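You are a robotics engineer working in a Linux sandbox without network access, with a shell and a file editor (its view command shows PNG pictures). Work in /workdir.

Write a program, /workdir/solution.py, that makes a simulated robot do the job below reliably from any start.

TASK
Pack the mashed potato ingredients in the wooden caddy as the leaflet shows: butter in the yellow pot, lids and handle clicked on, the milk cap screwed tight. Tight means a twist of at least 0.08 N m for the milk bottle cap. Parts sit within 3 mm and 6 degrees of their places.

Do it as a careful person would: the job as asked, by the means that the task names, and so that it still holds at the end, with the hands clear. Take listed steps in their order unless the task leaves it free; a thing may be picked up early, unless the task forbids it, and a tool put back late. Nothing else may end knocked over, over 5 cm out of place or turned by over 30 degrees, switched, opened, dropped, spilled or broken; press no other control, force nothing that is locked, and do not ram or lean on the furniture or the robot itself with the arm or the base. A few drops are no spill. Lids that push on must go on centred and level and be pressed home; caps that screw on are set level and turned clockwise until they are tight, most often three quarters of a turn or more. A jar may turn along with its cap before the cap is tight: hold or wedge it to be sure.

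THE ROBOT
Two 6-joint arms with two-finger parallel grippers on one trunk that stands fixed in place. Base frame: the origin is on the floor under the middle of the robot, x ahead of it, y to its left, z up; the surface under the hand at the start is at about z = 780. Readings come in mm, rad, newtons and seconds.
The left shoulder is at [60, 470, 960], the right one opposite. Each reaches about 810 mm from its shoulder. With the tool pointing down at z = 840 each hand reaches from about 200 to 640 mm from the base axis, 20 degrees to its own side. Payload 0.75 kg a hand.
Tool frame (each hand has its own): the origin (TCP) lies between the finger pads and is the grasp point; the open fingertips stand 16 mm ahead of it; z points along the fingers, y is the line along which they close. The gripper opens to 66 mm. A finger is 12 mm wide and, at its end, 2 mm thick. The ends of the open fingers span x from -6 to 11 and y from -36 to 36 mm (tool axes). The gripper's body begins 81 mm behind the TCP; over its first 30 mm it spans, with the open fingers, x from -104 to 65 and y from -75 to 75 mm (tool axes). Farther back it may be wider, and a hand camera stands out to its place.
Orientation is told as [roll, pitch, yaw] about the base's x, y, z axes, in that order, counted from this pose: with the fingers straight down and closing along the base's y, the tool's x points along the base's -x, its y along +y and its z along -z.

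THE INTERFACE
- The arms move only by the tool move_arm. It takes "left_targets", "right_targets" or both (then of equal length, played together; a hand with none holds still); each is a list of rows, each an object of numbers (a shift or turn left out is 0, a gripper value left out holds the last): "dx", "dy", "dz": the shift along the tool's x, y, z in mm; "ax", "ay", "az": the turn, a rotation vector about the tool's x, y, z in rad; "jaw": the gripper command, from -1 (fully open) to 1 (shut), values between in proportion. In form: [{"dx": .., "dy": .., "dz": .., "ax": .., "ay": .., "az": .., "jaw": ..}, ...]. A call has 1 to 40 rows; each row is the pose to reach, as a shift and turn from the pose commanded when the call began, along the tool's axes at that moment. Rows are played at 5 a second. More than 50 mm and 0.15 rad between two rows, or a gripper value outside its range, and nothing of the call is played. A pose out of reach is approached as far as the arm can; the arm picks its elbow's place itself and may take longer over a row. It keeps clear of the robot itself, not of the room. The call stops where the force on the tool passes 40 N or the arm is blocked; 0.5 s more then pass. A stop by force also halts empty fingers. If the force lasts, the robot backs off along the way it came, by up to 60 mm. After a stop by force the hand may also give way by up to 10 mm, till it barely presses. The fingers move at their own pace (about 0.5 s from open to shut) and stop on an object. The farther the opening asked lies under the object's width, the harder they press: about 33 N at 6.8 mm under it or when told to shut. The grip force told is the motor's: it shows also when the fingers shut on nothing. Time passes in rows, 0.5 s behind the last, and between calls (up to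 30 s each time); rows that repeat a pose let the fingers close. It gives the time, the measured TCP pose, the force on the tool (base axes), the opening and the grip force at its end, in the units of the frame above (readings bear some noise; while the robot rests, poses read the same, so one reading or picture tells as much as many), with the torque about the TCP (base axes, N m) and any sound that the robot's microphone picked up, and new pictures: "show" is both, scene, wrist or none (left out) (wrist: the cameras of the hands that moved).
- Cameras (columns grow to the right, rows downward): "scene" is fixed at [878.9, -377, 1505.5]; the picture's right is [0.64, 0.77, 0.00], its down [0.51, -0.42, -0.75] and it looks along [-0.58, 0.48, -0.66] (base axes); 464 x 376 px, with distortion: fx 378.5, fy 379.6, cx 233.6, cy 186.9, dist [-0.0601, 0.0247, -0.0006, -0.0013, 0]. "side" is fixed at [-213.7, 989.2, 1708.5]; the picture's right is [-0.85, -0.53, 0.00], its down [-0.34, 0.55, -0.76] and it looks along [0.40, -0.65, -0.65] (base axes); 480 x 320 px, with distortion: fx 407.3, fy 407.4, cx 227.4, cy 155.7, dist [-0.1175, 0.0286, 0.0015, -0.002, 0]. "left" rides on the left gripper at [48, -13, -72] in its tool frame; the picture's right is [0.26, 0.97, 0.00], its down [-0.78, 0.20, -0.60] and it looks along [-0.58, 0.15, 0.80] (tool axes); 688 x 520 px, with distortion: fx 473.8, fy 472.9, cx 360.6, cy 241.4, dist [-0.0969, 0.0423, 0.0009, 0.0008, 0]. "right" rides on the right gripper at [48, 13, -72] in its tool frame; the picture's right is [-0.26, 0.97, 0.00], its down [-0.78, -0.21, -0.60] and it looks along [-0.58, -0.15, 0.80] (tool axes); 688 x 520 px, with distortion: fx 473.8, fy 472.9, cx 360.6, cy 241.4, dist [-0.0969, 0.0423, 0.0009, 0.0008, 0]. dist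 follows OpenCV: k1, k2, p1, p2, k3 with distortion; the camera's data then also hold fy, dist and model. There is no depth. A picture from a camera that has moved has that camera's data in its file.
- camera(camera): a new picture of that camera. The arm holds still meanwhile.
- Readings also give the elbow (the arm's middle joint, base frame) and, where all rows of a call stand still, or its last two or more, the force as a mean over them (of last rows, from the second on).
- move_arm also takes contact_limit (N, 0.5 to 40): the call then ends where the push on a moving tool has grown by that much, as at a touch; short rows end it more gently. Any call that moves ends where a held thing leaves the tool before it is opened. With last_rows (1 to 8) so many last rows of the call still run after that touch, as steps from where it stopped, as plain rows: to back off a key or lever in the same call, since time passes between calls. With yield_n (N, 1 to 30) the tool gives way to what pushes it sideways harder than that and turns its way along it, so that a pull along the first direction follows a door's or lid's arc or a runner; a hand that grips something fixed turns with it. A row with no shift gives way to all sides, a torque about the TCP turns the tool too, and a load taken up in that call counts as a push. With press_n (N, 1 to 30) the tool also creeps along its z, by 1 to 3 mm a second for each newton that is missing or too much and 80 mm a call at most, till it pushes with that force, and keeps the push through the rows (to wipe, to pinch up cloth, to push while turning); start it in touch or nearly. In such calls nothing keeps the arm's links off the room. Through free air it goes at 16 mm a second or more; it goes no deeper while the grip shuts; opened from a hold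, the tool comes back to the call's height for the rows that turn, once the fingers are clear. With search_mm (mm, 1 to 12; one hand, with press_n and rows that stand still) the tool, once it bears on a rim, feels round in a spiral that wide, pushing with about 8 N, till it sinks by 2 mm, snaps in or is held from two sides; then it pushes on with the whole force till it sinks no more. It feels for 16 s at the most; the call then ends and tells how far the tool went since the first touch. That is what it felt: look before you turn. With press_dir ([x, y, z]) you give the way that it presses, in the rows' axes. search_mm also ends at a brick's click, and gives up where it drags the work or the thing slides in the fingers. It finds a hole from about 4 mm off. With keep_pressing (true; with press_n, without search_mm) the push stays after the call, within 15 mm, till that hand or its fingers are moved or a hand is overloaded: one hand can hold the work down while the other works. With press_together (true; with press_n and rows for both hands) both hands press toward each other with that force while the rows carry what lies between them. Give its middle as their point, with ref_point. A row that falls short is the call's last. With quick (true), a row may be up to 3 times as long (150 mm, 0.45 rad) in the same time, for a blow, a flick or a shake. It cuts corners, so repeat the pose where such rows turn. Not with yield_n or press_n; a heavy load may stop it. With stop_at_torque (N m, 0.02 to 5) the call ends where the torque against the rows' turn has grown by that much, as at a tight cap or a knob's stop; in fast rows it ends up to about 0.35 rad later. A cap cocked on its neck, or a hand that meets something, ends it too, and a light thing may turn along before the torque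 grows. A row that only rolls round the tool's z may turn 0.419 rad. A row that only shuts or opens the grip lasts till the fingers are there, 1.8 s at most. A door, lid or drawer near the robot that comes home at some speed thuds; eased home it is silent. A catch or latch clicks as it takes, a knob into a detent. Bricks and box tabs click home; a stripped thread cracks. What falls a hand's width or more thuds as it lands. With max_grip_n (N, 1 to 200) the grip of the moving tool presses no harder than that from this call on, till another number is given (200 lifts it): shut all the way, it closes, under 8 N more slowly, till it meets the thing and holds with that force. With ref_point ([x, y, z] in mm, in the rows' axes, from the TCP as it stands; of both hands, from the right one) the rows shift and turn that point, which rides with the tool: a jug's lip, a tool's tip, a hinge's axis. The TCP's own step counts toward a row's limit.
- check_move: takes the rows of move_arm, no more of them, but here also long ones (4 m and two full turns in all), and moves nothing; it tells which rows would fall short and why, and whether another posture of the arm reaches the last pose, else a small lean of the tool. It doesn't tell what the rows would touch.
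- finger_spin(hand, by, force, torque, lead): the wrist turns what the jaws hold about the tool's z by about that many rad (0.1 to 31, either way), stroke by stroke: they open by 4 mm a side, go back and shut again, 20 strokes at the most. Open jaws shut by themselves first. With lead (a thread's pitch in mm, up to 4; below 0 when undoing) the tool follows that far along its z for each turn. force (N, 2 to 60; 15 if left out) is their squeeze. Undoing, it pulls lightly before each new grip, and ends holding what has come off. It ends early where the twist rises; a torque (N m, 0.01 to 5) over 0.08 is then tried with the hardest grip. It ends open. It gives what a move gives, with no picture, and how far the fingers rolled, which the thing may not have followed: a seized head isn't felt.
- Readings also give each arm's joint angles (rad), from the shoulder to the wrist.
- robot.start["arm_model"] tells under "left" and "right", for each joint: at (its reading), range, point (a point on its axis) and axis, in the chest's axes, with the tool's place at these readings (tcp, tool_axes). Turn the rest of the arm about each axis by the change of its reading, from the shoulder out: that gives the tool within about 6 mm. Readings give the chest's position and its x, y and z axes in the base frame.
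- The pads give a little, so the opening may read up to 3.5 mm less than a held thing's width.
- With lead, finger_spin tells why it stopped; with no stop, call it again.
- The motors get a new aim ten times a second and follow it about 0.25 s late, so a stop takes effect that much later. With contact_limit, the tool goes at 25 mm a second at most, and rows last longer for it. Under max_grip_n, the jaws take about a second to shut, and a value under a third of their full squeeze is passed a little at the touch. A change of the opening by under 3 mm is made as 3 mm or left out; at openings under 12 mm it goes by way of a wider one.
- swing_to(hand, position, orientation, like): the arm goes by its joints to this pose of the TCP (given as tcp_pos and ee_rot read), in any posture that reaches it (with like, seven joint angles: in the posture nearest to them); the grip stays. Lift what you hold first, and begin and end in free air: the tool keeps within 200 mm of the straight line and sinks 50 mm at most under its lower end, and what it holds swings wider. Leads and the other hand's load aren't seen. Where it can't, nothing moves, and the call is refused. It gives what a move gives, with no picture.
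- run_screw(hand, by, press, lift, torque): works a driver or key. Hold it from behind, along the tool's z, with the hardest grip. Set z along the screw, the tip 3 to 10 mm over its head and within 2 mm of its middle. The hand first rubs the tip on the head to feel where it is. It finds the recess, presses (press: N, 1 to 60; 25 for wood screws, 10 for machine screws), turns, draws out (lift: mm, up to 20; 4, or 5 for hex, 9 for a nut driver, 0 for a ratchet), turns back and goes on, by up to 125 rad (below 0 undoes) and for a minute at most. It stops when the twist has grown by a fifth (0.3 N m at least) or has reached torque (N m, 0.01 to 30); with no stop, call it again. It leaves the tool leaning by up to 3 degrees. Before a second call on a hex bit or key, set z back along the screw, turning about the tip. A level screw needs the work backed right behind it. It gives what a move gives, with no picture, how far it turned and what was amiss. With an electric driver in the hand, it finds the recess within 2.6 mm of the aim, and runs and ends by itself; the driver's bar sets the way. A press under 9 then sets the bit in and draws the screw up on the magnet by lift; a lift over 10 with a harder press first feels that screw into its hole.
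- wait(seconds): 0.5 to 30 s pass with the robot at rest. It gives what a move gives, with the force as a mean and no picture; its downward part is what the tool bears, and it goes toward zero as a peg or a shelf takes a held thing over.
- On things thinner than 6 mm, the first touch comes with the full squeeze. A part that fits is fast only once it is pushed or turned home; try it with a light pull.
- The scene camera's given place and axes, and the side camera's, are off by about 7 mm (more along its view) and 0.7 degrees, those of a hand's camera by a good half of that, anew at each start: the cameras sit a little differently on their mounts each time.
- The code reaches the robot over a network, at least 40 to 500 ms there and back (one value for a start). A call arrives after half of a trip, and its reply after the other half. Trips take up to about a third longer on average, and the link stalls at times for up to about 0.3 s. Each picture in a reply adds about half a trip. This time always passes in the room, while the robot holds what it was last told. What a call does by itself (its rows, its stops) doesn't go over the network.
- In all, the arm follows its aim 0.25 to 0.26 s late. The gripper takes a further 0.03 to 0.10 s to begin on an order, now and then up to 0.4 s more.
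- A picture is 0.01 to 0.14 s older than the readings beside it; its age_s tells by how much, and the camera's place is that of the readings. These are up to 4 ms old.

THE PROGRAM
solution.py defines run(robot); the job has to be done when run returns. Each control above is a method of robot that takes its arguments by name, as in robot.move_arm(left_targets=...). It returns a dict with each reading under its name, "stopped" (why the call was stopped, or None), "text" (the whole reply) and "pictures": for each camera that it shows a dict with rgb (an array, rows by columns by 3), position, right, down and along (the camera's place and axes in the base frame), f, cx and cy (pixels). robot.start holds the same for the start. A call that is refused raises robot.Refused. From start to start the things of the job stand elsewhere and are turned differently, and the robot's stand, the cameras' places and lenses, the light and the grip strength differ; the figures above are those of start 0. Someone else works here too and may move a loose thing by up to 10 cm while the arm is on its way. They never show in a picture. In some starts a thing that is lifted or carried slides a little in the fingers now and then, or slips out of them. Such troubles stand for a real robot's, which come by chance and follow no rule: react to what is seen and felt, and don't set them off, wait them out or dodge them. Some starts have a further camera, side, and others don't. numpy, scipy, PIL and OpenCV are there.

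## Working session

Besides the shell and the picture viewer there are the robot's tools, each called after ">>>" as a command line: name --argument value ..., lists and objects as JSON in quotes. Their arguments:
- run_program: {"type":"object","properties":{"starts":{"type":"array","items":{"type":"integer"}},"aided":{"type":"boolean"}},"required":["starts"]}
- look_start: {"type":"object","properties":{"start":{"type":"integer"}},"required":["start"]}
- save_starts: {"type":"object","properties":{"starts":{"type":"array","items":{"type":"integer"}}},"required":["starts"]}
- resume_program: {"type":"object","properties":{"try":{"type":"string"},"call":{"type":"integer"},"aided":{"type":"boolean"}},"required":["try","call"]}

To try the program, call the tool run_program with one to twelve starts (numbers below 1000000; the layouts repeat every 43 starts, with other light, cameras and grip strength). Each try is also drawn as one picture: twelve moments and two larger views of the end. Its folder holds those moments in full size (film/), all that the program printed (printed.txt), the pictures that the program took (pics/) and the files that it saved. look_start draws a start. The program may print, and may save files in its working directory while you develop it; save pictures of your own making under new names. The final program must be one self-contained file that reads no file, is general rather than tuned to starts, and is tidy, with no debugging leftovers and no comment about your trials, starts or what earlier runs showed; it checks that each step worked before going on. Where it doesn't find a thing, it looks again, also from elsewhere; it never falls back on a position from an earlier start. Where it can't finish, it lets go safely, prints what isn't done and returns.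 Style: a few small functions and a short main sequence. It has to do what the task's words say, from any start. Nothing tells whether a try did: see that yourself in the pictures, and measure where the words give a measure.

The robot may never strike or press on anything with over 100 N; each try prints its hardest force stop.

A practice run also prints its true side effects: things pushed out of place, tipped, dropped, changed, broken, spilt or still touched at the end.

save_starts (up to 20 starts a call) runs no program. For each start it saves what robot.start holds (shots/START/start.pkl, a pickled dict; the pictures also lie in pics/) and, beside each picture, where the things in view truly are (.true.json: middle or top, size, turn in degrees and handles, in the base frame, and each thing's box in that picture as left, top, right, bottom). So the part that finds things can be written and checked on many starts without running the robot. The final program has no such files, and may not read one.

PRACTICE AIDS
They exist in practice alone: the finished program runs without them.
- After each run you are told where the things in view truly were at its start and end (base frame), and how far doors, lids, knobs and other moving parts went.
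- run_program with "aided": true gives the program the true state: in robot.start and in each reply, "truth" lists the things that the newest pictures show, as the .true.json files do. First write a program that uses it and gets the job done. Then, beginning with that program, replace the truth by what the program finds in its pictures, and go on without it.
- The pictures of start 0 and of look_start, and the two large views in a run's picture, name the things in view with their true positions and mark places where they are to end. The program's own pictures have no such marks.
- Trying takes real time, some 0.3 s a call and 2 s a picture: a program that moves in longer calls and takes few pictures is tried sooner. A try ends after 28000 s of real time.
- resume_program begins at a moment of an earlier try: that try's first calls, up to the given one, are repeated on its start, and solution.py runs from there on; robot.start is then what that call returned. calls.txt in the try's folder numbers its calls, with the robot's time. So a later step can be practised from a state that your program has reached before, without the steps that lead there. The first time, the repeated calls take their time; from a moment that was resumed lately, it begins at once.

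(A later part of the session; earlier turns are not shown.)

```bash
cd /workdir && cat src/k_pack.py src/j_fit.py
```

```text
# ---------------------------------------------------------------- packing

TOLERANCES = {"pot": 4, "lid": 2, "bottle": 4, "cap": 2}


def home_of(part):
    """Where a part belongs once all that is under it stands in its place."""
    return home_of(part.seat) @ part.place if part.seat else part.pose


def leave(arm, part):
    """Lets go of a part; a loose one is first stood, with what it is fastened to, in the middle of its cell."""
    if part.kind in TOLERANCES:
        bring(arm, facing(arm, home_of(part)), 1.5, 0.8)
    release(arm)


def deliver(bench, part):
    """Carries a part to its place, or to a station on the way."""
    if part.pose is None:
        find_again(bench, part)
    carry, direct = plan(bench, part)
    print(part.name, carry.arm.hand, direct, 'cost %.2f' % carry.cost, carry.grip is not None and 'tilt %.0f' % np.degrees(np.arccos(-carry.grip[2, 2])), 't%.0f' % carry.arm.reply['time'], 'call', bench.robot.n + bench.robot.n0)  # dev
    arm = take(bench, part, carry)
    if not (direct and part.kind == "cap" and part.seated(part.pose)):
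        lift_to(bench, arm, carry.end)
    if not direct:
        return set_down(arm, carry.end)
    FITS[part.kind](bench, arm, part)
    part.packed = True
    if arm.held:
        leave(arm, part)
    part.pose = levelled(part.pose, part.goal[2, 3]) if isinstance(part, Round) else part.goal


def close_views(bench, part):
    """Views of a packed part: from a hand that is near it already, then from several sides."""
    top = apply(part.pose, circle(part.width / 2, part.height, 8)[:, :3])
    for arm in bench.arms:
        if np.linalg.norm((arm.tool - part.pose)[:3, 3]) < 100:
            yield look(arm)
    for side, heading in product((part.side, -part.side), (0.8, 0)):
        arm = bench.arms[side < 0]
        park(bench, arm.other)
        aim(bench, arm, top.mean(0), 210, heading, 1.2, top, bench.things(part, part.seat))
        yield look(arm)


def buttered(view, pot):
    """Whether butter shows in the pot's mouth."""
    points = apply(pot.pose, corners(range(-10, 11, 4), range(-10, 11, 4), [41]))
    points = points[view.sees(points, [(POT_WALL, pot.pose)])]
    return view.sample(view.likeness("shaded butter"), apply(inverse(view.pose), points)).sum() > 2 + 0.2 * len(points)


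def offset(bench, part):
    """How far a packed part is seen to stand from its place; the butter only has to be in its pot."""
    for view in filter(partial(track, bench), close_views(bench, part)):
        if part.kind == "cube":
            print('    buttered', buttered(view, part.seat)); truth(bench, part); truth(bench, part.seat)  # dev
            if spot(bench, part.seat, view) and buttered(view, part.seat):
                return 0
        elif spot(bench, part, view):
            if part.seat is not bench.caddy:
                part.seat.pose = part.pose @ inverse(part.place)
            print('    off', part.name, fmt((part.pose - home_of(part))[:3, 3])); truth(bench, part)  # dev
            return np.linalg.norm((part.pose - home_of(part))[:2, 3])
    part.lose(part.pose)
    raise Trouble(f"the {part.name} is not seen in its place")


def let_go(bench, arm):
    """Frees a hand after a mishap: what it still holds is left at its place, or else stood on the board."""
    part, grip, here = arm.held, inverse(arm.grasp), arm.tool @ arm.grasp
    if not fills(arm, part):
        arm.held = None
        if part.kind == "cube" and np.linalg.norm((here - part.goal)[:2, 3]) < 30:
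            part.pose, part.packed = part.goal, True
        elif isinstance(part, Round):
            part.lose(here)
        return
    if part.seated(here):
        return release(arm)
    ends = [part.pose] if part.kind == "handle" else stations(bench, part, here, here)
    bodies = bench.obstacles()
    for end in (T for station in ends for T in spins(station, part.spin_steps[1])):
        if reaches(arm, [end], grip, part.depth + 15) and crowding(arm, part, end, grip, part.width + 14, bodies) < 1:
            lift_to(bench, arm, end)
            return set_down(arm, end)
    raise Trouble(f"there is no place to put the {part.name} down")


def free_hands(bench):
    for arm in bench.arms:
        if arm.held:
            let_go(bench, arm)


def recover(bench, arm):
    """Frees the hands after a mishap and sees where the caddy stands."""
    with suppress(Trouble):
        free_hands(bench)
        track(bench, *survey(bench, arm, [(bench.caddy.pose[:2, 3] * [1, arm.side], 340, 0.7)]))


def pack(bench, part, allowance=0.0):
    """Works on a part till it is seen to sit in its place, and clears up after each mishap."""
    for attempt in range(12):
        tolerance = TOLERANCES.get(part.kind, 8) + allowance + 0.1 * attempt
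        try:
            free_hands(bench)
            if not part.packed:
                deliver(bench, part)
            elif not isinstance(part, Round) or offset(bench, part) < tolerance:
                return
            else:
                leave(take(bench, part, best_stance(bench, part, part.pose, part.pose)), part)
        except Trouble as trouble:
            print("Trying again:", trouble)
            recover(bench, bench.arms[part.side < 0])
    raise Trouble(f"the {part.name} does not come to sit in its place")


def get_ready(bench):
    for arm in bench.arms:
        arm.follow(arm.arc(arm.joints, arm.home))
    for arm in bench.arms:
        find_caddy(bench, arm)
        find_parts(bench, arm)
        park(bench, arm)
    for arm in bench.arms[::-1]:
        survey(bench, arm, CLOSE_UPS)


def finish(bench):
    with suppress(Trouble):
        free_hands(bench)
    for arm in bench.arms:
        with suppress(Trouble):
            park(bench, arm)


def run(robot):
    bench = Bench(robot)
    *contents, handle = bench.parts
    closures = [part for part in contents if part.kind in ("lid", "cap", "top")]
    try:
        get_ready(bench)
        for part in contents + closures + [handle]:
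            pack(bench, part)
        for part in closures:
            pack(bench, part, 0.5)
        print("The caddy is packed.")
    except Trouble as trouble:
        print(f"Given up: {trouble}. Still to pack: {[part.name for part in bench.parts if not part.packed]}")
    finish(bench)


# ---------------------------------------------------------------- fitting parts

SHARES = np.linspace(0, 1, 36)[1:, None]
SWAY = (0.4 + 0.6 * SHARES) * np.sin(7 * np.pi * SHARES)
SPIRAL = SHARES * np.c_[np.cos(8 * np.pi * SHARES), np.sin(8 * np.pi * SHARES)]


def askew(part, along, first_across, first_height, second_across, second_height):
    """A long part's pose in its goal's frame, from a shift along it and the places of its two ends."""
    ends = np.array([[along, first_across, first_height], [along, second_across, second_height]])
    _, yaw, pitch = (ends[0] - ends[1]) / (2 * part.half)
    return pose(ends.mean(0), turn([0, -pitch, yaw]))


def divider_move(part, first_end, second_end):
    """Start, end and wander of a divider's next rub, by its ends' heights: the crossing, each end in turn, then down."""
    now = (0, 0, first_end, 0, second_end)
    if not part.slots[0] and first_end + second_end > 68:
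        return (0, 0, 41, 0, 41), (0, 0, 29, 0, 29), SWAY * (2, 5, 0, 5, 0)
    if first_end > 21:
        return np.minimum(now, (-2.5, 0, 27, 0, 32)), (2.5, 0, 17, 0, 28), SWAY * (0, 7, 0, 0, 0)
    if second_end > 21:
        return (2.5, 0, 18, 0, min(second_end + 2, 29)), (4, 0, 16, 0, 13), SWAY * (0, 2, 0, 8, 0)
    return now, (0, 0, -5, 0, -5), SWAY * (0, 2, 0, 2, 0)


def handle_move(part, first_end, second_end):
    """The same for the handle: one leg after the other, then down."""
    now = (0, 0, first_end, 0, second_end)
    if first_end > 19:
        return (-1, 0, 26, 0, 34), (-1, 0, 14, 0, 27), 4 * SPIRAL @ np.eye(2, 5)
    if second_end > 19:
        return now, (0, 0, 12, 0, 11), SWAY * (0, 0, 0, 8, 0)
    return now, (0, 0, 0, 0, 0), SWAY * (0, 1, 0, 1, 0)


def observe(bench, eye, part, headings):
    """Views of a long part above its place, taken by the free hand's camera along these headings."""
    sights = apply(part.goal, corners(np.linspace(-part.half, part.half, 6), [0], np.linspace(28, part.height + 25, 4)))
    for heading in headings:
        aim(bench, eye, sights.mean(0) - 25 * Z, 230 + part.height, heading, 0.8, sights)
        yield look(eye)


def ends_of(arm, part):
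    """The goal of a held long part and its ends' misses; the first end is the lower one, or the one nearer the arm."""
    tip = lambda T: apply(T, part.half * X)
    held = min(spins(arm.tool @ arm.grasp, np.pi), key=lambda T: 30 * tip(T)[2] + np.linalg.norm(tip(T) - arm.base[:3, 3]))
    arm.grasp = inverse(arm.tool) @ held
    goal = max(spins(part.goal, np.pi), key=lambda T: T[:3, 0] @ held[:3, 0])
    ends = corners((part.half, -part.half), [0], [16])
    return goal, apply(inverse(goal) @ held, ends) - ends


def put_back(bench, arm):
    """Draws the caddy back, by the part that sits in it, to where it stood at first."""
    drift = levelled(bench.caddy.pose, 0)
    if strides(np.eye(4), drift, 7, 0.05) > 1:
        arm.reach(inverse(drift) @ arm.tool, 2)
        move_caddy(bench, np.eye(4))
        watch(bench, arm, [look(arm.other)])


def slot_in(bench, arm, part, move, slack):
    """Works a long part into its place, while the other hand watches its ends; lifts it where it sticks."""
    upward, lowest, stuck, headings = arm.grasp[:3, 2], np.inf, 0, np.array([0.3, 1.3])
    for attempt in range(24):
        headings = headings[::-1]
        if not watch(bench, arm, list(observe(bench, arm.other, part, headings))):
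            headings = np.array([0.3, 1.3]) + 0.5 * np.cos(2 * attempt)
            continue
        goal, ends = ends_of(arm, part)
        heights, astray = ends[:, 2], ((np.abs(ends[:, :2]).max(1) > 6) & (ends[:, 2] < 18)).any()
        stuck, lowest = (stuck + 1) * (heights.sum() > lowest - 3), min(lowest, heights.sum())
        print('   ends', np.round(ends[0], 1), np.round(ends[1], 1))  # dev
        if heights.max() < slack + 1.5 * stuck and not astray:
            return put_back(bench, arm)
        if angle_between(upward, arm.grasp[:3, 2]) > 0.3:
            break
        if stuck > 2 or astray:
            arm.reach(shifted(arm.tool, (part.depth + 6 - heights.min()) * Z), 3)
            lowest = np.inf
        else:
            rub(arm, lambda *numbers: goal @ askew(part, *numbers), *move(part, *heights))
    raise Trouble(f"the {part.name} does not go in")


def fit_divider(bench, arm, part):
    slot_in(bench, arm, part, divider_move, 3)


def fingertip_pose(arm, point):
    """A pose near the tool's with both fingertips on a point at one height; the flank of a finger would get caught."""
    def cost(T):
        return 10 * max(abs(T[2, 1]), 0.1) + strides(arm.tool, T, np.inf, 1) - 50 * min(arm.room(arm.angles(T)), 0)

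    return min((pose(point, T[:3, :3]) @ pose(-TIP) for T in spins(arm.tool, np.pi / 24)), key=cost)


def push_home(bench, arm, part):
    """Presses the held part till it snaps: in the grip, then, harder than the grip can hold, with the fingertips."""
    if arm.press([force for force in (8, 14, 19, 23, 27, 31) if force * np.sqrt(1 - arm.tool[2, 1] ** 2) < 20]):
        return
    release(arm)
    if isinstance(part, Round) and track(bench, view := look(arm)):
        spot(bench, part, view)
    tips = fingertip_pose(arm, [*apply(part.pose, part.height * Z)[:2], part.goal[2, 3] + part.height + 2])
    above = shifted(tips, 18 * Z)
    travel(bench, arm, arm.angles(above))
    arm.trim(above, 1.5)
    arm.set_jaws(5)
    with suppress(Trouble):
        arm.reach(tips, 2)
        arm.press((20, 26, 31, 36, 42))
    arm.reach(shifted(tips, 25 * Z))
    arm.set_jaws(OPEN)
    if "snap" not in arm.heard:
        raise Trouble(f"the {part.name} does not snap home")


def fit_handle(bench, arm, part):
    slot_in(bench, arm, part, handle_move, 7)
    park(bench, arm.other)
    push_home(bench, arm, part)


def fit_lid(bench, arm, part):
    goal = sight(bench, arm)
    bring(arm, goal, 11, 0.8)
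    bring(arm, goal, 0, step=2.5)
    push_home(bench, arm, part)


def fit_pot(bench, arm, part):
    bring(arm, sight(bench, arm), part.depth + 8, 2.5)


def fit_butter(bench, arm, part):
    goal = sight(bench, arm)
    fingers = apply(inverse(arm.grasp), finger_shape(part.width + part.opening).dots(2))
    lowest = part.seat.height - part.place[2, 3] - fingers[np.hypot(*fingers[:, :2].T) > 18.5, 2].min()
    bring(arm, goal, part.depth + 8, 1)
    bring(arm, goal, min(lowest, 25), 1.5, 2.5)


def settle(bench, arm, rest):
    """Rubs the held part into its ring or over its neck, till it rests at that height above its goal."""
    for radius in (1.5, 3, 2, 4, 3):
        goal = shifted(sight(bench, arm), rest * Z)
        bring(arm, goal, 14, 1)
        rub(arm, lambda *by: shifted(goal, by), (0, 0, 11), (0, 0, 3), radius * SPIRAL @ np.eye(2, 3))
        bring(arm, goal, -1)
        if (arm.tool @ arm.grasp - goal)[2, 3] < 5:
            return goal
        bring(arm, goal, 22)
    raise Trouble(f"the {arm.held.name} does not settle")


def fit_shaker(bench, arm, part):
    bring(arm, sight(bench, arm), part.depth + 8)
    bring(arm, facing(arm, part.goal), 17)
    settle(bench, arm, 0)


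def sweep(bench, arm, place):
    """The postures before and after a place, clockwise, through which the hand can turn what it holds there."""
    bodies = bench.obstacles(arm.held.seat) + arm.other.bodies
    free = lambda q: arm.room(q) > -0.03 and clearance(arm.dots(q), bodies) > 5
    posture = lambda spin: arm.angles(place @ pose(axes=turn(spin * Z)) @ inverse(arm.grasp))
    back, on = (list(takewhile(free, map(posture, side * np.arange(0.05, 1.3, 0.1)))) for side in (1, -1))
    return back[::-1], on


def fit_cap(bench, arm, part):
    """Turns the cap on in strokes, with the bottle pressed down and wedged in a corner, till the twist is high thrice."""
    if not part.seated(arm.tool @ arm.grasp):
        goal = settle(bench, arm, 3)
        arm.bear([arm.joints] + sweep(bench, arm, goal)[1], -6 * Z)
    corner = facing(arm, part.seat.goal @ shifted(part.place, (-10, 10, 1)))
    bring(arm, corner, 1)
    stroke, turns, tight = sum(sweep(bench, arm, corner), []), 0, 0
    while tight < 3 or turns < 1.8:
        if turns > 4.5 or len(stroke) < 5:
            raise Trouble("the cap does not get tight")
        arm.set_jaws(part.width + 10)
        arm.play([q for q in stroke[::-1] if q[5] < arm.joints[5]] + stroke[:1])
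        arm.trim(arm.true(stroke[0]), 1.5)
        arm.set_jaws(0)
        if not fills(arm, part):
            raise Trouble("the cap has come off")
        twist = arm.bear(stroke, (-2.5, 2.5, -13 if turns < 2.2 else -18))
        turns, tight = turns + 0.1 * len(stroke) / (2 * np.pi), tight + (twist > 0.125)
        print('    stroke', len(stroke), 'turns %.2f twist %.2f' % (turns, twist), arm.gap, arm.heard)  # dev


FITS = {"divider": fit_divider, "pot": fit_pot, "cube": fit_butter, "lid": fit_lid, "bottle": fit_pot, "cap": fit_cap,
        "shaker": fit_shaker, "top": fit_lid, "handle": fit_handle}
```

```bash
cd /workdir && cat src/f_move.py src/g_survey.py src/h_grip.py
```

```text
# ---------------------------------------------------------------- moving about

class Bench:
    """The two arms and the parts, as far as they are known."""

    def __init__(self, robot):
        self.robot, (self.caddy, *self.parts) = robot, kit()
        self.arms = [Arm(robot, "left"), Arm(robot, "right")]
        self.arms[0].other, self.arms[1].other = self.arms[::-1]

    def things(self, *ignored):
        """The parts that lie about, as (shape, pose) pairs."""
        held = [arm.held for arm in self.arms]
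        return [part.body for part in [self.caddy, *self.parts] if part.pose is not None and part not in (*ignored, *held)]

    def obstacles(self, *ignored):
        return [(BOARD, np.eye(4)), (ROOM, np.eye(4))] + self.things(*ignored)


def cheapest(options, surcharge):
    """Of sorted (cost, option) pairs, the one that costs least with its surcharge."""
    best = np.inf, None
    for cost, option in options:
        if cost >= best[0]:
            break
        best = min(best, (cost + surcharge(option), option), key=first)
    return best


def choices(options, surcharge, apart):
    """The cheapest of (cost, posture) pairs one after another, each that far (rad) from those before it."""
    options = sorted(options, key=first)
    while (q := cheapest(options, surcharge)[1]) is not None:
        yield q
        options = [option for option in options if np.abs(option[1] - q).max() > apart]


def raised(arm, q, height):
    """A posture above q with the tool at that height, drawn in towards the shoulder as far as reach demands."""
    T = arm.true(q)
    inward = unit((arm.base[:3, 3] - T[:3, 3]) * [1, 1, 0])
    for pull in (0, 15, 35, 60, 100, 150):
        above = arm.angles(shifted(T, max(height - T[2, 3], 0) * Z + pull * inward))
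        if arm.room(above) >= min(arm.room(q) - 0.01, 0.05):
            return above
    return q


def tilt_of(arm, q):
    """How far (rad) the held part is from upright in that posture."""
    return angle_between((arm.true(q) @ arm.grasp)[:3, 2], Z) if arm.held else 0


def upright(arm, q, most):
    """The posture near q, with the wrist where it is, in which the held part leans by no more than that."""
    if tilt_of(arm, q) <= most:
        return q
    wrist, axis = arm.forearm(q)[:3, 3], unit(np.cross((arm.true(q) @ arm.grasp)[:3, 2], Z))
    return arm.angles(pose(wrist, turn(axis * (tilt_of(arm, q) - most))) @ pose(-wrist) @ arm.true(q))


def route(bench, arm, goal):
    """Postures that lead up, across and down to the goal at the least height that keeps well clear, or None."""
    bodies, ends = bench.obstacles() + arm.other.bodies, (arm.joints, goal)
    gaps = lambda dots: np.array([clearance(dots, [body], 25) for body in bodies])
    least = np.minimum(np.minimum(*(gaps(arm.dots(q)) for q in ends)) - 2, 8)
    level = partial(upright, arm, most=max(tilt_of(arm, q) for q in ends) + 0.04)

    def leg(a, b, margin):
        way = list(map(level, arm.arc(a, b))) if np.abs(a - b).max() > 1e-3 else []
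        halfway = [(p + q) / 2 for p, q in zip([a] + way, way)] if np.min(margin) < 15 else []
        order = way[len(way) // 2:] + way[:len(way) // 2] + halfway
        return way if all((gaps(arm.dots(q)) > margin).all() for q in order) else None

    def exits(end):
        for change in np.random.default_rng(0).normal(0, 0.2, (120, 6)):
            q = raised(arm, level(end + change), 120)
            if arm.room(q) > 0 and gaps(arm.dots(q)).min() > 20 and leg(end, q, least) is not None:
                yield q

    lifts = [[raised(arm, q, height) for q in ends] for height in (-100, 80, 105, 130, 160, 200, 260, 330)]
    odd_ways = ((least, detour, pair) for pair in zip(*map(exits, ends)) for detour in (0, 1))
    for margin, detour, (out, back) in chain(product((20, 10, least), (0, 1), lifts), odd_ways):
        stops = [out, *[arm.home] * detour, back]
        legs = [(a, b, margin) for a, b in zip(stops, stops[1:])] + [(arm.joints, out, least), (back, goal, least)]
        ways = list(takewhile(lambda way: way is not None, (leg(*leg_ends) for leg_ends in legs)))
        if len(ways) == len(legs):
            return (ways[-2] + sum(ways[:-2], []) + ways[-1])[:-1] + [goal]
    return None


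def travel(bench, arm, goal):
    way = route(bench, arm, goal) if np.abs(goal - arm.joints).max() > 0.01 else []
    if way is None:
        raise Trouble(f"the {arm.hand} hand finds no free way")
    arm.follow(way)


def park(bench, arm):
    if np.abs(arm.home - arm.joints).max() > 0.1:
        travel(bench, arm, arm.home)


def aim(bench, arm, target, distance, heading, dip=1.1, sights=np.zeros((0, 3)), covers=()):
    """Brings the camera near a wanted view of the target, where it sees the sights; headings count to the other side."""
    bodies, view = bench.obstacles() + arm.other.bodies, copy(arm.view)

    def surcharge(q):
        if arm.room(q) < 0.02 or clearance(arm.dots(q), bodies) < 15:
            return np.inf
        view.pose = arm.true(q) @ arm.mount
        hidden = (~view.sees(sights, [*covers, *arm.other.bodies])).sum() / max(len(sights), 1)
        return 5 * hidden + (45 - clearance(arm.dots(q), arm.other.bodies, 45)) / 20

    changes = product(np.arange(-1.6, 1.7, 0.2), np.arange(-0.5, 0.31, 0.1), (0.9, 1, 1.15, 1.3, 1.5))
    options = [(abs(swing) + 1.5 * abs(nod) + 3 * abs(scale - 1),
                arm.angles(camera_pose(arm, np.array(target), distance * scale, swing - arm.side * heading, dip + nod)))
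               for swing, nod, scale in changes]
    for q in islice(choices(options, surcharge, 0.3), 4):
        with suppress(Trouble):
            return travel(bench, arm, q)
    raise Trouble(f"the {arm.hand} hand cannot look at {np.round(target)}")


def caddy_guesses(bench, view):
    """Ever wider sets of poses at which to look for the caddy."""
    here = levelled(bench.caddy.pose, 0)
    yield [here]
    yield [shifted(here, by) for by in corners((-10, 0, 10), (-10, 0, 10), [0])]
    if np.linalg.norm((view.pose - here)[:3, 3]) > 250:
        lids = [part for part in bench.parts if part.packed and part.kind == "lid"]
        yield [levelled(search_caddy(view, reach, lids), 0) for reach in (0.15, 0.3, 0.5)]


def track(bench, view, covers=()):
    """Follows the caddy, which slides when it is touched, and with it all that is packed; tells whether it is seen."""
    dividers = [part for part in bench.parts if part.packed and part.kind == "divider"]
    shape = sum((part.shape.moved(part.place) for part in dividers), CADDY)
    doubt, bodies = spread(3, 3, 1.5, 0.005, 0.005, 0.02), [*bench.things(bench.caddy, *dividers), *covers]
    for guesses in caddy_guesses(bench, view):
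        fit = max((Search(shape, T, doubt, [view], bodies) for T in guesses), key=lambda fit: fit.quality)
        note(view, 'track', bench.caddy, fit)  # dev
        if fit.quality > 0.55 and fit.count > 40:
            move_caddy(bench, fit.pose)
            return True
    return False


def move_caddy(bench, T):
    change, bench.caddy.pose = T @ inverse(bench.caddy.pose), T
    for part in bench.parts:
        if part.packed:
            part.pose = change @ part.pose


def look(arm):
    """A new picture, with what the hands hide in it."""
    view = arm.snap()
    view.covers = arm.other.bodies
    return view


def find_caddy(bench, arm):
    """Finds the camera's mount and the caddy, from one view after another until one fits."""
    views = [arm.view]
    for distance, heading in ((470, 0.9), (400, 0.6), (430, 1.1), (380, 0.2), (450, 0.7), (350, 0.9)):
        aim(bench, arm, (0, 0, 0), distance, heading)
        views.append(arm.snap())
        arm.base = inverse(search_caddy(views[-1])) @ arm.base
        if len(views) > 2 and fit_mount(arm, views) and locate(arm, views[-1], [], 3):
            return
    raise Trouble(f"the {arm.hand} camera does not find the caddy")


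# ---------------------------------------------------------------- surveying the table

CLOSE_UPS = [((40, -40), 200, 0.9), ((20, 0), 200, 0.0), ((0, -20), 200, 1.7)]
SURVEY = [((0, 0), 340, 0.0), ((0, 20), 330, 1.5), ((0, 190), 370, 0.7), ((10, 320), 390, 1.5), ((-10, 440), 370, 1.3),
          ((-40, 420), 380, 0.0), ((-30, 230), 380, 0.0), ((60, 380), 370, 0.6)]
EASIEST_FIRST = ["lid", "pot", "cube", "bottle", "cap", "shaker", "top"]


def survey(bench, arm, stops):
    """Pictures of the arm's own side of the table; they calibrate the arm as long as nothing is packed."""
    park(bench, arm.other)
    arm.set_jaws(OPEN)
    views = []
    for (x, y), distance, heading in stops:
        aim(bench, arm, (x, arm.side * y, 0), distance, heading, 1.15 if distance > 250 else 0.95)
        views.append(look(arm))
        if not any(part.packed for part in bench.parts):
            locate(arm, views[-1], bench.things(bench.caddy))
        views[-1].balance([bench.caddy.body])
    return views


def seek(bench, part, views, ys, enough):
    """Takes the likeliest place for a part between two values of y as its pose, if it scores enough."""
    for view in views:
        view.mask = view.clear(bench.things(part, bench.caddy, part.seat.packed and part.seat))
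    bodies = bench.things(part) + [(BOARD, np.eye(4))]
    score, T = best_rest(part, views, bodies, ys, False)
    if score < 0.6 and part.height > 40:
        score, T = max((score, T), best_rest(part, views, bodies, ys, True), key=first)
    print('    seek', part.name, '%.2f' % score, T is not None and fmt([*T[:3, 3], np.degrees(np.arccos(T[2, 2]))]))  # dev
    part.pose = T if score > enough else None
    return score > enough


def find_parts(bench, arm):
    """Surveys one side of the table for the parts that belong there."""
    views = survey(bench, arm, SURVEY)
    lost = [part for part in bench.parts if part.pose is None and part.side == arm.side]
    for part in sorted(lost, key=lambda part: (EASIEST_FIRST.index(part.kind), part.name)):
        seek(bench, part, views, (-20 * arm.side, 540 * arm.side), 0.4)


def find_again(bench, part):
    """Looks for a part round the place where it was last known to be, then on both sides of the table."""
    if not isinstance(part, Round):
        raise Trouble(f"the {part.name} is lost")
    for x, y, _ in part.missed[-1:]:
        arm = bench.arms[int(y < 0)]
        views = survey(bench, arm, [((x, abs(y)), 340, heading) for heading in (0, 0.75, 1.5)])
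        if seek(bench, part, views, (y - 140, y + 140), 0.52):
            return
    for arm in bench.arms[::part.side]:
        if seek(bench, part, survey(bench, arm, SURVEY), (-120 * arm.side, 600 * arm.side), 0.42):
            return
    raise Trouble(f"the {part.name} is not to be seen")


# ---------------------------------------------------------------- choosing a grip

Carry = namedtuple("Carry", "cost arm grip start end")


def reaches(arm, twins, grip, rise, turning=False):
    """Pairs of a cost and one of a part's twin poses at which the arm can hold it by this grip, cheapest first."""
    found = []
    for twin in twins:
        tool = twin @ grip
        q = arm.angles(tool)
        others = [shifted(tool, rise * Z)] + [twin @ pose(axes=turn(spin * Z)) @ grip for spin in (0.5, -0.5) * turning]
        room = arm.room(q) > 0 and min(arm.room(q), *(arm.room(arm.angles(T)) for T in others))
        if room > 0:
            found.append((2 * (1 + tool[2, 2]) + 0.1 * q[3] ** 2 + 0.04 * q[5] ** 2 + 10 * max(0.35 - room, 0) ** 2, twin))
    return sorted(found, key=first)


def crowding(arm, part, T, grip, gap, bodies):
    """A cost for how near the hand comes to other things when it takes or leaves the part at T."""
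    tool, fingers = T @ grip, finger_dots(round(min(gap, OPEN)))
    tools = [tool, tool @ pose(-20 * Z), tool @ pose(-45 * Z), shifted(tool, 20 * Z)]
    blades = np.vstack([apply(T, fingers) for T in tools])
    hand = np.vstack([apply(T, PALM_DOTS) for T in tools] + [apply(arm.forearm(arm.angles(tool)), FOREARM_DOTS)])
    if (blades[:, 2] - ground(blades)).min() < -0.5:
        return np.inf
    free = min(clearance(blades[blades[:, 2] > ground(blades) + 7], bodies, 7),
               clearance(hand, bodies + [(part.shape, T)], 20) / 2 - 2)
    return 1.5 / free - 1.5 / 7 if free > 0.5 else np.inf


def stance(bench, arm, part, start, end):
    """The cheapest way for an arm to carry a part between two poses."""
    bodies = bench.obstacles(part, part.seat if part.kind == "cube" else None)
    options, best = [], Carry(np.inf, arm, None, start, end)
    starts = [(strain, spins(start @ lean, part.spin_steps[0])) for strain, lean in part.leans]
    for (cost, grip), (strain, twins) in product(part.grips(), starts):
        picks = reaches(arm, twins, grip, 25)
        drops = picks and reaches(arm, spins(end, part.spin_steps[1]), grip, part.depth + 15, part.kind == "cap")
        if drops:
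            options.append((cost + strain + picks[0][0] + drops[0][0], cost + strain, grip, picks, drops))
    for _, cost, grip, picks, drops in takewhile(lambda option: option[0] < best.cost, sorted(options, key=first)):
        pick = cheapest(picks, lambda T: crowding(arm, part, T, grip, part.width + 14, bodies))
        if cost + pick[0] + drops[0][0] < best.cost:
            drop = cheapest(drops, lambda T: crowding(arm, part, T, grip, part.width + part.opening, bodies))
            best = min(best, Carry(cost + pick[0] + drop[0], arm, grip, pick[1], drop[1]), key=first)
    return best


def best_stance(bench, part, start, end):
    return min((stance(bench, arm, part, start, end) for arm in bench.arms), key=first)


def stretch(bench, *poses):
    """How far beyond its easy reach the better placed arm has to go for all these poses."""
    return max(min(max(np.linalg.norm((T - arm.base)[:2, 3]) for T in poses) for arm in bench.arms) - 560, 0)


def stations(bench, part, start, end, lying=False):
    """Free places on the board where a part can be put down on its way between two poses, the handiest first."""
    axes = [turn(spin * Z) for spin in (np.arange(4) * np.pi / 4 if part.kind == "divider" else [0])]
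    if lying:
        axes = [turn(heading * Z) @ turn(-np.pi / 2 * Y) for heading in (0.7, -0.7)]
    bodies, found = bench.obstacles(part), []
    for x, y, R in product(range(-102, 160, 20), range(-400, 401, 25), axes):
        dots = apply(pose([x, y, 0], R), part.dots)
        if (ground(dots) == 0).all() and clearance(dots * [1, 1, 0] + 20 * Z, bodies, 19) > 13:
            found.append(pose([x, y, lying * part.width / 2], R))
    way = lambda A, B: np.hypot(stretch(bench, A, B), np.linalg.norm((A - B)[:2, 3]) / 6) ** 2
    return sorted(found, key=lambda T: way(start, T) + way(T, end))


def plan(bench, part):
    """The next carry: straight to the part's place if that is handy, else to a station; tells which of the two."""
    direct = best_stance(bench, part, part.pose, part.goal)
    if direct.cost < 2.5 or part.kind == "handle":
        return direct, True
    relays = [(direct.cost - 1, direct, True)]
    for k, station in enumerate(stations(bench, part, part.pose, part.goal)[:60]):
        carry = best_stance(bench, part, part.pose, station)
        if carry.cost < min(relays, key=first)[0]:
            relays.append((carry.cost + best_stance(bench, part, station, part.goal).cost, carry, False))
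        if min(relays, key=first)[0] < 1.5 + k / 10:
            break
    if min(relays, key=first)[0] == np.inf and part.pose[2, 2] < 0.3:
        turns = [best_stance(bench, part, part.pose, T) for T in stations(bench, part, part.pose, part.goal, True)[:12]]
        relays += [(carry.cost, carry, False) for carry in turns]
    return min(relays, key=first)[1:]
```

```bash
cd /workdir && cat src/i_carry.py src/b_model.py
```

```text
# ---------------------------------------------------------------- taking and leaving parts

def hovers(bench, arm, part, grip):
    """Postures over the part from which the open hand's camera sees it well."""
    bodies, lead = bench.obstacles(), part.height - part.hold + 28
    options = [(abs(x) / 40 + abs(y) / 30 + abs(z) / 20, arm.angles(part.pose @ grip @ pose([15 + x, y, z - lead])))
               for x, y, z in corners((0, -15, 15, -30), (0, -20, 20), (0, -20, 12))]
    return choices(options, lambda q: 0 if arm.room(q) > 0 and clearance(arm.dots(q), bodies) > 4 else np.inf, 0.06)


def spot(bench, part, view):
    """Measures the pose of a resting part in a view; tells whether it is there."""
    doubt = part.rest_doubt(part.pose, 3)
    doubt[2, 2] = 0.1 if part.packed else doubt[2, 2] + 2.25

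    def search(guess):
        fit = Search(part.shape, guess, doubt, [view], bench.obstacles(part))
        agreement = np.exp(-np.sum((fit.pose - part.pose)[:2, 3] ** 2) / 32)
        expected = 0.15 * agreement - 0.1 * part.packed * (1 - agreement)
        return fit.quality * part.credit(view, fit.pose) + expected - 3 / max(fit.count - 10, 1), fit

    merit, fit = search(part.pose)
    if merit < 0.7:
        merit, fit = max([(merit, fit), *map(search, part.pose @ part.strays)], key=first)
    note(view, 'spot', part, fit)  # dev
    if merit > 0.51:
        part.pose = fit.pose
    return merit > 0.51


def clasp(arm, part, grip):
    """Closes the hand on a part whose pose has just been measured; tells whether it holds the part."""
    tool = part.pose @ grip
    before = tool @ pose(-(part.height - part.hold + 12) * Z)
    arm.reach(before, gap=part.width + 14)
    arm.trim(before, 1.5)
    arm.reach(tool, 4)
    arm.trim(tool, 1.2)
    arm.set_jaws(0, max_grip_n=part.squeeze)
    tell('grip', to_twist(inverse(tool) @ arm.tool), arm)  # dev
    if not fills(arm, part):
        withdraw(arm, part)
        part.missed.append(part.pose[:3, 3])
        return False
    grasp = inverse(arm.tool) @ part.pose
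    centre = apply(grasp, apply(grip, PAD))
    square = np.cross(grasp[:3, :3] @ grip[:3, 1], Y) * (part.kind in ("divider", "cube"))
    arm.held, arm.grasp = part, pose(centre * [1, 0, 1], turn(square)) @ pose(-centre) @ grasp
    return True


def fills(arm, part):
    """Whether the fingers stand as they do on this part."""
    return part.width - 2.5 - 0.12 * part.width < arm.gap < part.width + 2.5


def take(bench, part, carry):
    """Looks at a part from close by and grips it; gives the arm that holds it."""
    arm, lean = carry.arm, inverse(part.pose) @ carry.start
    park(bench, arm.other)
    arm.set_jaws(OPEN)
    for q in islice(hovers(bench, arm, part, lean @ carry.grip), 2) if carry.cost < np.inf else ():
        travel(bench, arm, q)
        view = look(arm)
        if (not part.packed or track(bench, view)) and spot(bench, part, view):
            part.pose, arm.heard = part.pose @ lean, ""
            if clasp(arm, part, carry.grip):
                return arm
            part.pose = part.pose @ inverse(lean)
    if isinstance(part, Round) and not part.packed:
        part.lose(part.pose)
    raise Trouble(f"the {part.name} is not where it was, or out of reach")


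def withdraw(arm, part):
    arm.set_jaws(part.width + part.opening)
    arm.reach(arm.tool @ pose(-(part.height - part.hold + 20) * Z), 4)
    arm.set_jaws(OPEN)


def release(arm):
    part, arm.held = arm.held, None
    part.pose = arm.tool @ arm.grasp
    withdraw(arm, part)


def lift_to(bench, arm, end):
    """Lifts the held part clear and carries it to above a pose."""
    part = arm.held
    arm.reach(shifted(arm.tool, (20 if isinstance(part, Round) else 32) * Z), 4)
    travel(bench, arm, arm.angles(shifted(end, (part.depth + 15) * Z) @ inverse(arm.grasp)))


def set_down(arm, end):
    bring(arm, end, 8, 2.5)
    bring(arm, end, 0, step=2)
    arm.bear([arm.joints], -2 * Z)
    part = arm.held
    release(arm)
    part.pose = end


def watch(bench, arm, views):
    """Measures in views of the hand at rest how the part sits in it, and where its seat is; tells whether it could."""
    part, guess, fits = arm.held, arm.tool @ arm.grasp, []
    for view in views:
        if not track(bench, view, [(part.shape, guess)]):
            return False
        view.pose = inverse(bench.caddy.pose) @ view.pose
    for view in views:
        view.pose = bench.caddy.pose @ view.pose
    slip = spread(1.5, 0.5 if view is arm.view else 1, 2, 0.015, 0.04, 0.012)
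    doubt = in_outer_frame(inverse(arm.grasp) @ pose(PAD), slip)
    for scale, reach in ((1, 6), (2, 10), (4, 14)):
        fit = Search(part.shape, guess, doubt * scale ** 2 + part.swing, views, bench.things(), reach)
        for v in views: note(v, 'held' if v is view else None, part, fit, guess)  # dev
        fits += [(fit.quality - 0.01 * scale, fit.pose)] * int(fit.found)
        if fit.found and fit.quality > 0.7:
            break
    if fits:
        arm.grasp = inverse(arm.tool) @ max(fits, key=first)[1]
    view.covers.append((part.shape, arm.tool @ arm.grasp))
    return bool(fits) and (part.seat is bench.caddy or spot(bench, part.seat, view))


def vantages(bench, arm):
    """Postures near the present one from which the hand's camera sees the caddy and the seat past the held part."""
    part, view, bodies = arm.held, copy(arm.view), bench.obstacles() + arm.other.bodies
    view.fingers = finger_shape(arm.gap)

    def surcharge(q):
        if arm.room(q) < 0 or clearance(arm.dots(q), bodies) < min(clearance(arm.dots(arm.joints), bodies), 8):
            return np.inf
        view.pose, covers = arm.true(q) @ arm.mount, [(part.shape, arm.true(q) @ arm.grasp)]
        counts = [len(view.shown(*thing.body, bench.things(thing) + covers)) for thing in (bench.caddy, part.seat)]
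        return 3 * np.maximum(1 - np.divide(counts, (100, 55)), 0).sum()

    shifts = corners(range(-75, 76, 25), range(-75, 76, 25), (0, 25, 60))
    return choices([(np.linalg.norm(by) / 100, arm.angles(shifted(arm.tool, by))) for by in shifts], surcharge, 0.08)


def sight(bench, arm):
    """Measures the held part and its place with the hand's own camera; gives the place, turned as the part is."""
    start = arm.joints
    for q in islice(vantages(bench, arm), 3):
        travel(bench, arm, q)
        if watch(bench, arm, [look(arm)]):
            travel(bench, arm, start)
            return facing(arm, arm.held.goal)
    raise Trouble(f"the {arm.held.name} or its place is not to be seen")


def facing(arm, place):
    """That place, upright and turned as the held part is."""
    return pose(place[:3, 3], levelled(arm.tool @ arm.grasp, 0)[:3, :3])


def bring(arm, goal, height, tolerance=np.inf, step=4):
    """Brings the held part to that height above a goal."""
    tool = shifted(goal, height * Z) @ inverse(arm.grasp)
    arm.reach(tool, step)
    arm.trim(tool, tolerance, tries=5 * (tolerance < np.inf))
    at('at %.0f' % height, arm, goal)  # dev


def rub(arm, place, start, end, wander):
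    """Lowers the held part slowly while it wanders, so that it drops into the opening it meets."""
    tool = lambda numbers: place(*numbers) @ inverse(arm.grasp)
    arm.reach(tool(start), 3)
    arm.trim(tool(start), 1.5, 60, 2)
    arm.play([arm.angles(tool(numbers)) for numbers in start + SHARES * np.subtract(end, start) + wander])


# ---------------------------------------------------------------- the kit and the gripper

BOARD_X, BOARD_Y, TABLE = (-115.2, 175.2), (-420, 420), -12
WALL_TOP, FLOOR, SOCKET_Y, POST_X = 32.8, 6, 125.4, 145
DIVIDER_XS, DIVIDER_Y = (142.5, 97.5, 52.5), -280
OPEN, PAD, TIP = 66.0, np.array([3.6, 0, 10]), np.array([3.6, 0, 16])


def caddy_shape():
    outer, inner = ((-79.2, 79.2), (-116.3, 116.3)), ((-71.3, 71.3), (-108.4, 108.4))
    shape = Shape(lines=frame(*outer, WALL_TOP, 5) + frame(*inner, WALL_TOP, 6) + frame(*outer, 0.4, 7))
    shape.lines += [line(c, c + WALL_TOP * Z, 5) for c in corners(*outer, [0])]
    shape.lines += [circle(15.9, 15, 20, pose([-36.5, y, 0])) for y in (-57, -91.3)]
    shape += block(*outer, (0, FLOOR))
    for side in (1, -1):
        shape += block((side * inner[0][1], side * outer[0][1]), outer[1], (0, WALL_TOP))
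        shape += block(outer[0], (side * inner[1][1], side * outer[1][1]), (0, WALL_TOP))
        shape += turned([(9.6, 0), (9.6, 33.2)], [(9.6, 33.2)], pose([0, side * SOCKET_Y, 0]))
    return shape


def board_shape():
    shape = block(BOARD_X, BOARD_Y, (TABLE, -1.9)) + Shape(lines=frame(BOARD_X, BOARD_Y, -1.9, 8))
    for side in (1, -1):
        shape += turned([(10.9, 0), (10.9, 27)], [(10.9, 27), (10.9, 0.3)], pose([POST_X, side * SOCKET_Y, 0]))
    return shape


def room_shape():
    """What else the hands must keep clear of: the tops, the dividers' holders and the things behind the board."""
    shape = block(BOARD_X, BOARD_Y, (TABLE, 0)) + block((-900, 900), (-900, 900), (-200, TABLE))
    for x, y in product(DIVIDER_XS, (-55, 55)):
        shape += block((x - 10, x + 10), (DIVIDER_Y + y - 8, DIVIDER_Y + y + 8), (0, 13))
    shape += prism([(190, TABLE), (350, 250), (500, 250), (500, TABLE)], (10, 450))
    return shape + block((235, 600), (-430, 10), (TABLE, 150)) + block((205, 600), (-750, -425), (TABLE, 120))


@lru_cache(maxsize=None)
def finger_shape(gap):
    """Both fingers in the tool's frame."""
    blade = [[8.5, 0, 15.9], [-1.2, 0, 15.9], [8.5, 2.2, 15.9], [-1.2, 2.2, 15.9], [-23.4, 6.1, -45],
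             [17, 19.4, -25], [17, 4, -25], [-30, 8, -64], [21, 35, -64], [-30, 35, -64]]
    knuckle = [[x, y, z] for y in (4, 24) for x, z in ((16, -33), (22, -40), (25, -50), (24, -80), (-30, -80))]
    shape = Shape()
    for side in (1, -1):
        own = [(np.array(points) + gap / 2 * Y) * [1, side, 1] for points in (blade, knuckle)]
        outline = [line(own[0][a], own[0][b], 2) for a, b in ((1, 4), (2, 5), (0, 1))]
        shape += Shape([Solid(points) for points in own], outline)
    return shape


@lru_cache(maxsize=None)
def finger_dots(gap):
    return finger_shape(gap).dots(6)


PALM = (block((-35, 35), (-80, 80), (-116, -77)) + block((42, 74), (-28, 28), (-96, -61))
        + prism([(-119, -116), (-106, -88), (-35, -106), (-35, -140), (-66, -148)], (-29, 29))
        + block((-40, 40), (-40, 40), (-225, -116)))
FOREARM = block((-45, 45), (-45, 45), (-330, 0))
PALM_DOTS, FOREARM_DOTS = PALM.dots(13), FOREARM.dots(30)
CADDY, BOARD, ROOM = caddy_shape(), board_shape(), room_shape()
SCENE = CADDY + BOARD
POT_WALL = sum((block((21.6, 25), (-6.7, 6.7), (0, 55.8)).moved(T) for T in spins(np.eye(4), np.pi / 6)), Shape())


class Part:
    """A loose thing. Its frame has the origin in the middle of its foot; pose is None while it is not found."""

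    squeeze, seat, spin_steps, depth, opening = 200, None, (np.pi / 12, np.pi / 12), 38, 7
    leans = [(0, np.eye(4))]  # how the closing fingers may turn it, with a cost for each
    swing = np.zeros((6, 6))  # how it may turn in the fingers beyond what all parts do
    strays = [pose(by) for by in corners((-12, 0, 12), (-12, 0, 12), [0])]  # where to look if it is not quite in its place

    def __init__(self, name, kind, shape, side, place, hold):
        self.name, self.kind, self.shape, self.side, self.place = name, kind, shape, side, place
        self.hold, self.width = hold
        self.pose, self.packed, self.missed, self.dots = None, False, [], shape.dots(6)
        self.height = self.dots[:, 2].max()

    @property
    def goal(self):
        return self.seat.pose @ self.place

    @property
    def body(self):
        return self.shape, self.pose

    def rest_doubt(self, T, sideways):
        """How far the resting part's pose may lie from a guess."""
        if T[2, 2] > 0.995:
            return spread(sideways, sideways, 0.6, 0.006, 0.006, 0.3)
        return spread(sideways, sideways, sideways, 0.1, 0.1, 0.01)

    def credit(self, view, T):
        """How far, from 0 to 1, edges that put the part at T are to be believed."""
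        return 1

    def seated(self, T):
        """Whether the part at T would rest on or in its seat."""
        miss = (T - self.goal)[:3, 3]
        return np.hypot(*miss[:2]) < 20 and miss[2] < 8

    def lose(self, place):
        """Notes that the part is no longer at the place where it was last known to be."""
        self.missed.append(place[:3, 3])
        self.pose, self.packed = None, False

    def grips(self):
        """Pairs of a cost and a pose of the tool in the part's frame."""
        return [(0, grip_pose(self.hold * Z, 0, tilt)) for tilt in TILTS]


class Round(Part):
    """A turned part; paint gives colours by stretches of its profile, as (radius, height, radius, height, colour)."""

    def __init__(self, name, kind, colour, side, place, seat=None, squeeze=200):
        profile, rims, paint, hold = ROUND_KINDS[kind]
        self.depth = {"lid": 10, "cap": 12, "top": 8}.get(kind, 38)
        super().__init__(name, kind, turned(profile, rims), side, pose(place), (hold, 2 * profile[0][0]))
        self.profile, self.rims, self.colour, self.seat, self.squeeze = profile, rims, colour, seat, squeeze
        self.paint = [(*stretch[:4], stretch[4] or colour) for stretch in paint]


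class Cube(Round):
    """The butter: sought like a round part, fitted and gripped by its faces."""

    spin_steps, opening = (np.pi / 2, np.pi / 12), 3
    leans = [(3 * abs(spin), pose(axes=turn(spin * Z))) for spin in (0, 0.2, -0.2, 0.4, -0.4)]

    def __init__(self, name, seat):
        super().__init__(name, "cube", "butter", 1, (0, 0, 16), seat, squeeze=4)
        self.shape, self.width = box((-12.2, 12.2), (-12.2, 12.2), (0.3, 24.7)), 25


class Divider(Part):
    """A slotted plate that runs along its own x; it starts in its holder."""

    spin_steps = np.pi, np.pi
    leans = [(16 * lean, pose(8 * Z, turn(-lean * X)) @ pose(-8 * Z)) for lean in (0, 0.06, 0.11, 0.15, 0.19)]
    strays = [pose([x, y, 0], turn(yaw * Z)) for x, y, yaw in corners((-7, 7), (-12, 0, 12), (-0.1, 0, 0.1))]

    def __init__(self, name, half, slots, start_x, place):
        ends = [-half] + [slot + side * 3.25 for slot in slots for side in (-1, 1)] + [half]
        bridge, shape = (0.2, 19) if slots[0] else (19, 37.8), Shape()
        for k, xs in enumerate(zip(ends, ends[1:])):
            shape += box(xs, (-2.5, 2.5), bridge if k % 2 else (0.2, 37.8), 4)
        super().__init__(name, "divider", shape, -1, place, (29, 5))
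        self.half, self.slots, self.depth = half, slots, 26 if slots[0] else 38
        self.pose = pose([start_x, DIVIDER_Y, 0], turn(np.pi / 2 * Z))

    def rest_doubt(self, T, sideways):
        return spread(sideways, sideways, 1, 0.01, 0.005, 0.02)

    def credit(self, view, T):
        points = apply(T, corners(np.linspace(8 - self.half, self.half - 8, 14), [0], (22, 32)))
        wood = view.sample(view.likeness("wood"), apply(inverse(view.pose), points[view.sees(points, [])]))
        return (wood.sum() > 0.3 * len(wood)) * 0.85 ** sum(abs(apply(inverse(T), place)[1]) < 4 for place in self.missed)

    def grips(self):
        spots = [x for x in range(-80, 81, 10) if abs(x) < self.half - 15 and min(abs(x - np.array(self.slots))) > 12]
        return [((x / 60) ** 2, grip_pose([x, 0, self.hold], 0, tilt)) for x in spots for tilt in TILTS]


class Handle(Part):
    """The bow of steel tube; it runs along its own x and starts in its posts."""

    spin_steps, swing = (np.pi, np.pi), in_outer_frame(pose(140 * Z), spread(0, 0, 0, 0.03, 0, 0))
    strays = [pose(axes=turn(lean * X)) for lean in (-0.06, 0.06)]

    def __init__(self):
        bend = [(SOCKET_Y - 22 + 22 * np.cos(angle), 0, 118 + 22 * np.sin(angle)) for angle in np.linspace(0, np.pi / 2, 4)]
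        bow = np.array([(SOCKET_Y, 0, 2), *bend, (50, 0, 140)])
        shape = rod((-47, 0, 140), (47, 0, 140), 9.4, True)
        for side, (a, b) in product((1, -1), zip(bow, bow[1:])):
            shape += rod(a * [side, 1, 1], b * [side, 1, 1], 3.8, False)
        across = turn(np.pi / 2 * Z)
        super().__init__("handle", "handle", shape, -1, pose([0, 0, 8], across), (140, 19.4))
        self.pose, self.depth, self.half = pose([POST_X, 0, 0], across), 23, SOCKET_Y

    def rest_doubt(self, T, sideways):
        return spread(sideways, sideways / 2, 1, 0.03, 0.01, 0.01)

    def grips(self):
        return [(0, grip_pose(self.hold * Z, roll, tilt) @ pose(5 * Z)) for tilt in TILTS[::2] for roll in TILTS[::2]]


TILTS = np.radians(np.arange(-70, 71, 5))
ROUND_KINDS = {
    "pot": ([(25, 0), (25, 54), (23.5, 55.8)], [(24.8, 0.5), (25, 28.1), (25, 44.6), (25.1, 54.1), (21.6, 55.8)],
            [(25, 3, 25, 25, "white"), (25, 31, 25, 42, None), (25, 33, 25, 40, None), (25, 47, 25, 53, "white")], 44),
    "lid": ([(28.2, 0), (28.2, 11.9)], [(28.2, 0.6), (28.15, 11.9)], [(28, 3, 28, 9, None), (24, 12, 8, 12, None)], 8),
    "cube": ([(14, 0), (14, 25)], [(14, 0), (14, 25)], [(13, 5, 13, 20, None), (9, 25, 3, 25, None)], 25),
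    "bottle": ([(24.2, 0), (24.2, 60), (21.6, 67.5), (19, 72), (12.8, 76), (12.8, 91)],
               [(24.2, 2.1), (24.2, 32.7), (24.2, 55.4), (12.7, 91)],
               [(24, 6, 24, 28, "white"), (24, 36, 24, 52, None), (23, 62, 16, 74, "white"), (9, 91, 3, 91, "white")], 50),
    "cap": ([(17.4, 0), (17.4, 13.7)], [(17, 0), (17.4, 13.7)], [(17, 3, 17, 11, None), (14, 14, 4, 14, None)], 9),
    "shaker": ([(14, 0), (14, 56.3), (11.6, 56.3), (11.6, 61), (9.8, 63.2)], [(14, 1.1), (14, 56.3), (9.7, 63.2)],
               [(14, 5, 14, 25, None), (14, 30, 14, 52, None), (8, 63, 3, 63, None)], 45),
    "top": ([(14.3, 0), (14.3, 11), (12.2, 13.2)], [(14.3, 0.5), (14.3, 11), (11.8, 13.2)], [(11, 13, 4, 13, None)], 8),
}


def grip_pose(point, roll, tilt):
    """The tool's pose with its pads on a point, closing along y; a tilt above zero lowers the camera's side."""
    return pose(point, turn(roll * X) @ turn(-tilt * Y) @ DOWN) @ pose(-PAD)


def kit():
    """The caddy, then the parts in the order of the leaflet."""
    caddy = Part("caddy", "caddy", CADDY, 0, None, (0, 0))
    caddy.pose, caddy.packed = np.eye(4), True
    dividers = [Divider("long divider", 108, [-37, 37], DIVIDER_XS[0], pose([0, 0, FLOOR], turn(np.pi / 2 * Z))),
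                Divider("left short divider", 71, [0], DIVIDER_XS[2], pose([0, 37, FLOOR])),
                Divider("right short divider", 71, [0], DIVIDER_XS[1], pose([0, -37, FLOOR]))]
    cells = {"yellow": (37, 0), "green": (-37, 0), "blue": (37, 74), "purple": (-37, 74)}
    pots = {colour: Round(colour + " pot", "pot", colour, 1, (*cell, FLOOR), squeeze=13) for colour, cell in cells.items()}
    lids = [Round(colour + " lid", "lid", colour, 1, (0, 0, 48), pot) for colour, pot in pots.items()]
    bottle = Round("milk bottle", "bottle", "red", -1, (37, -74, FLOOR), squeeze=13)
    shakers = [Round("salt", "shaker", "white", -1, (-36.7, -57, FLOOR)),
               Round("pepper", "shaker", "dark", -1, (-36.7, -91.2, FLOOR))]
    tops = [Round(shaker.name + " top", "top", "steel", -1, (0, 0, 56.3), shaker) for shaker in shakers]
    parts = [*dividers, *pots.values(), Cube("butter", pots["yellow"]), *lids, bottle,
             Round("milk cap", "cap", "red", -1, (0, 0, 80), bottle), *shakers, *tops, Handle()]
    for part in parts:
        part.seat = part.seat or caddy
    return [caddy, *parts]
```

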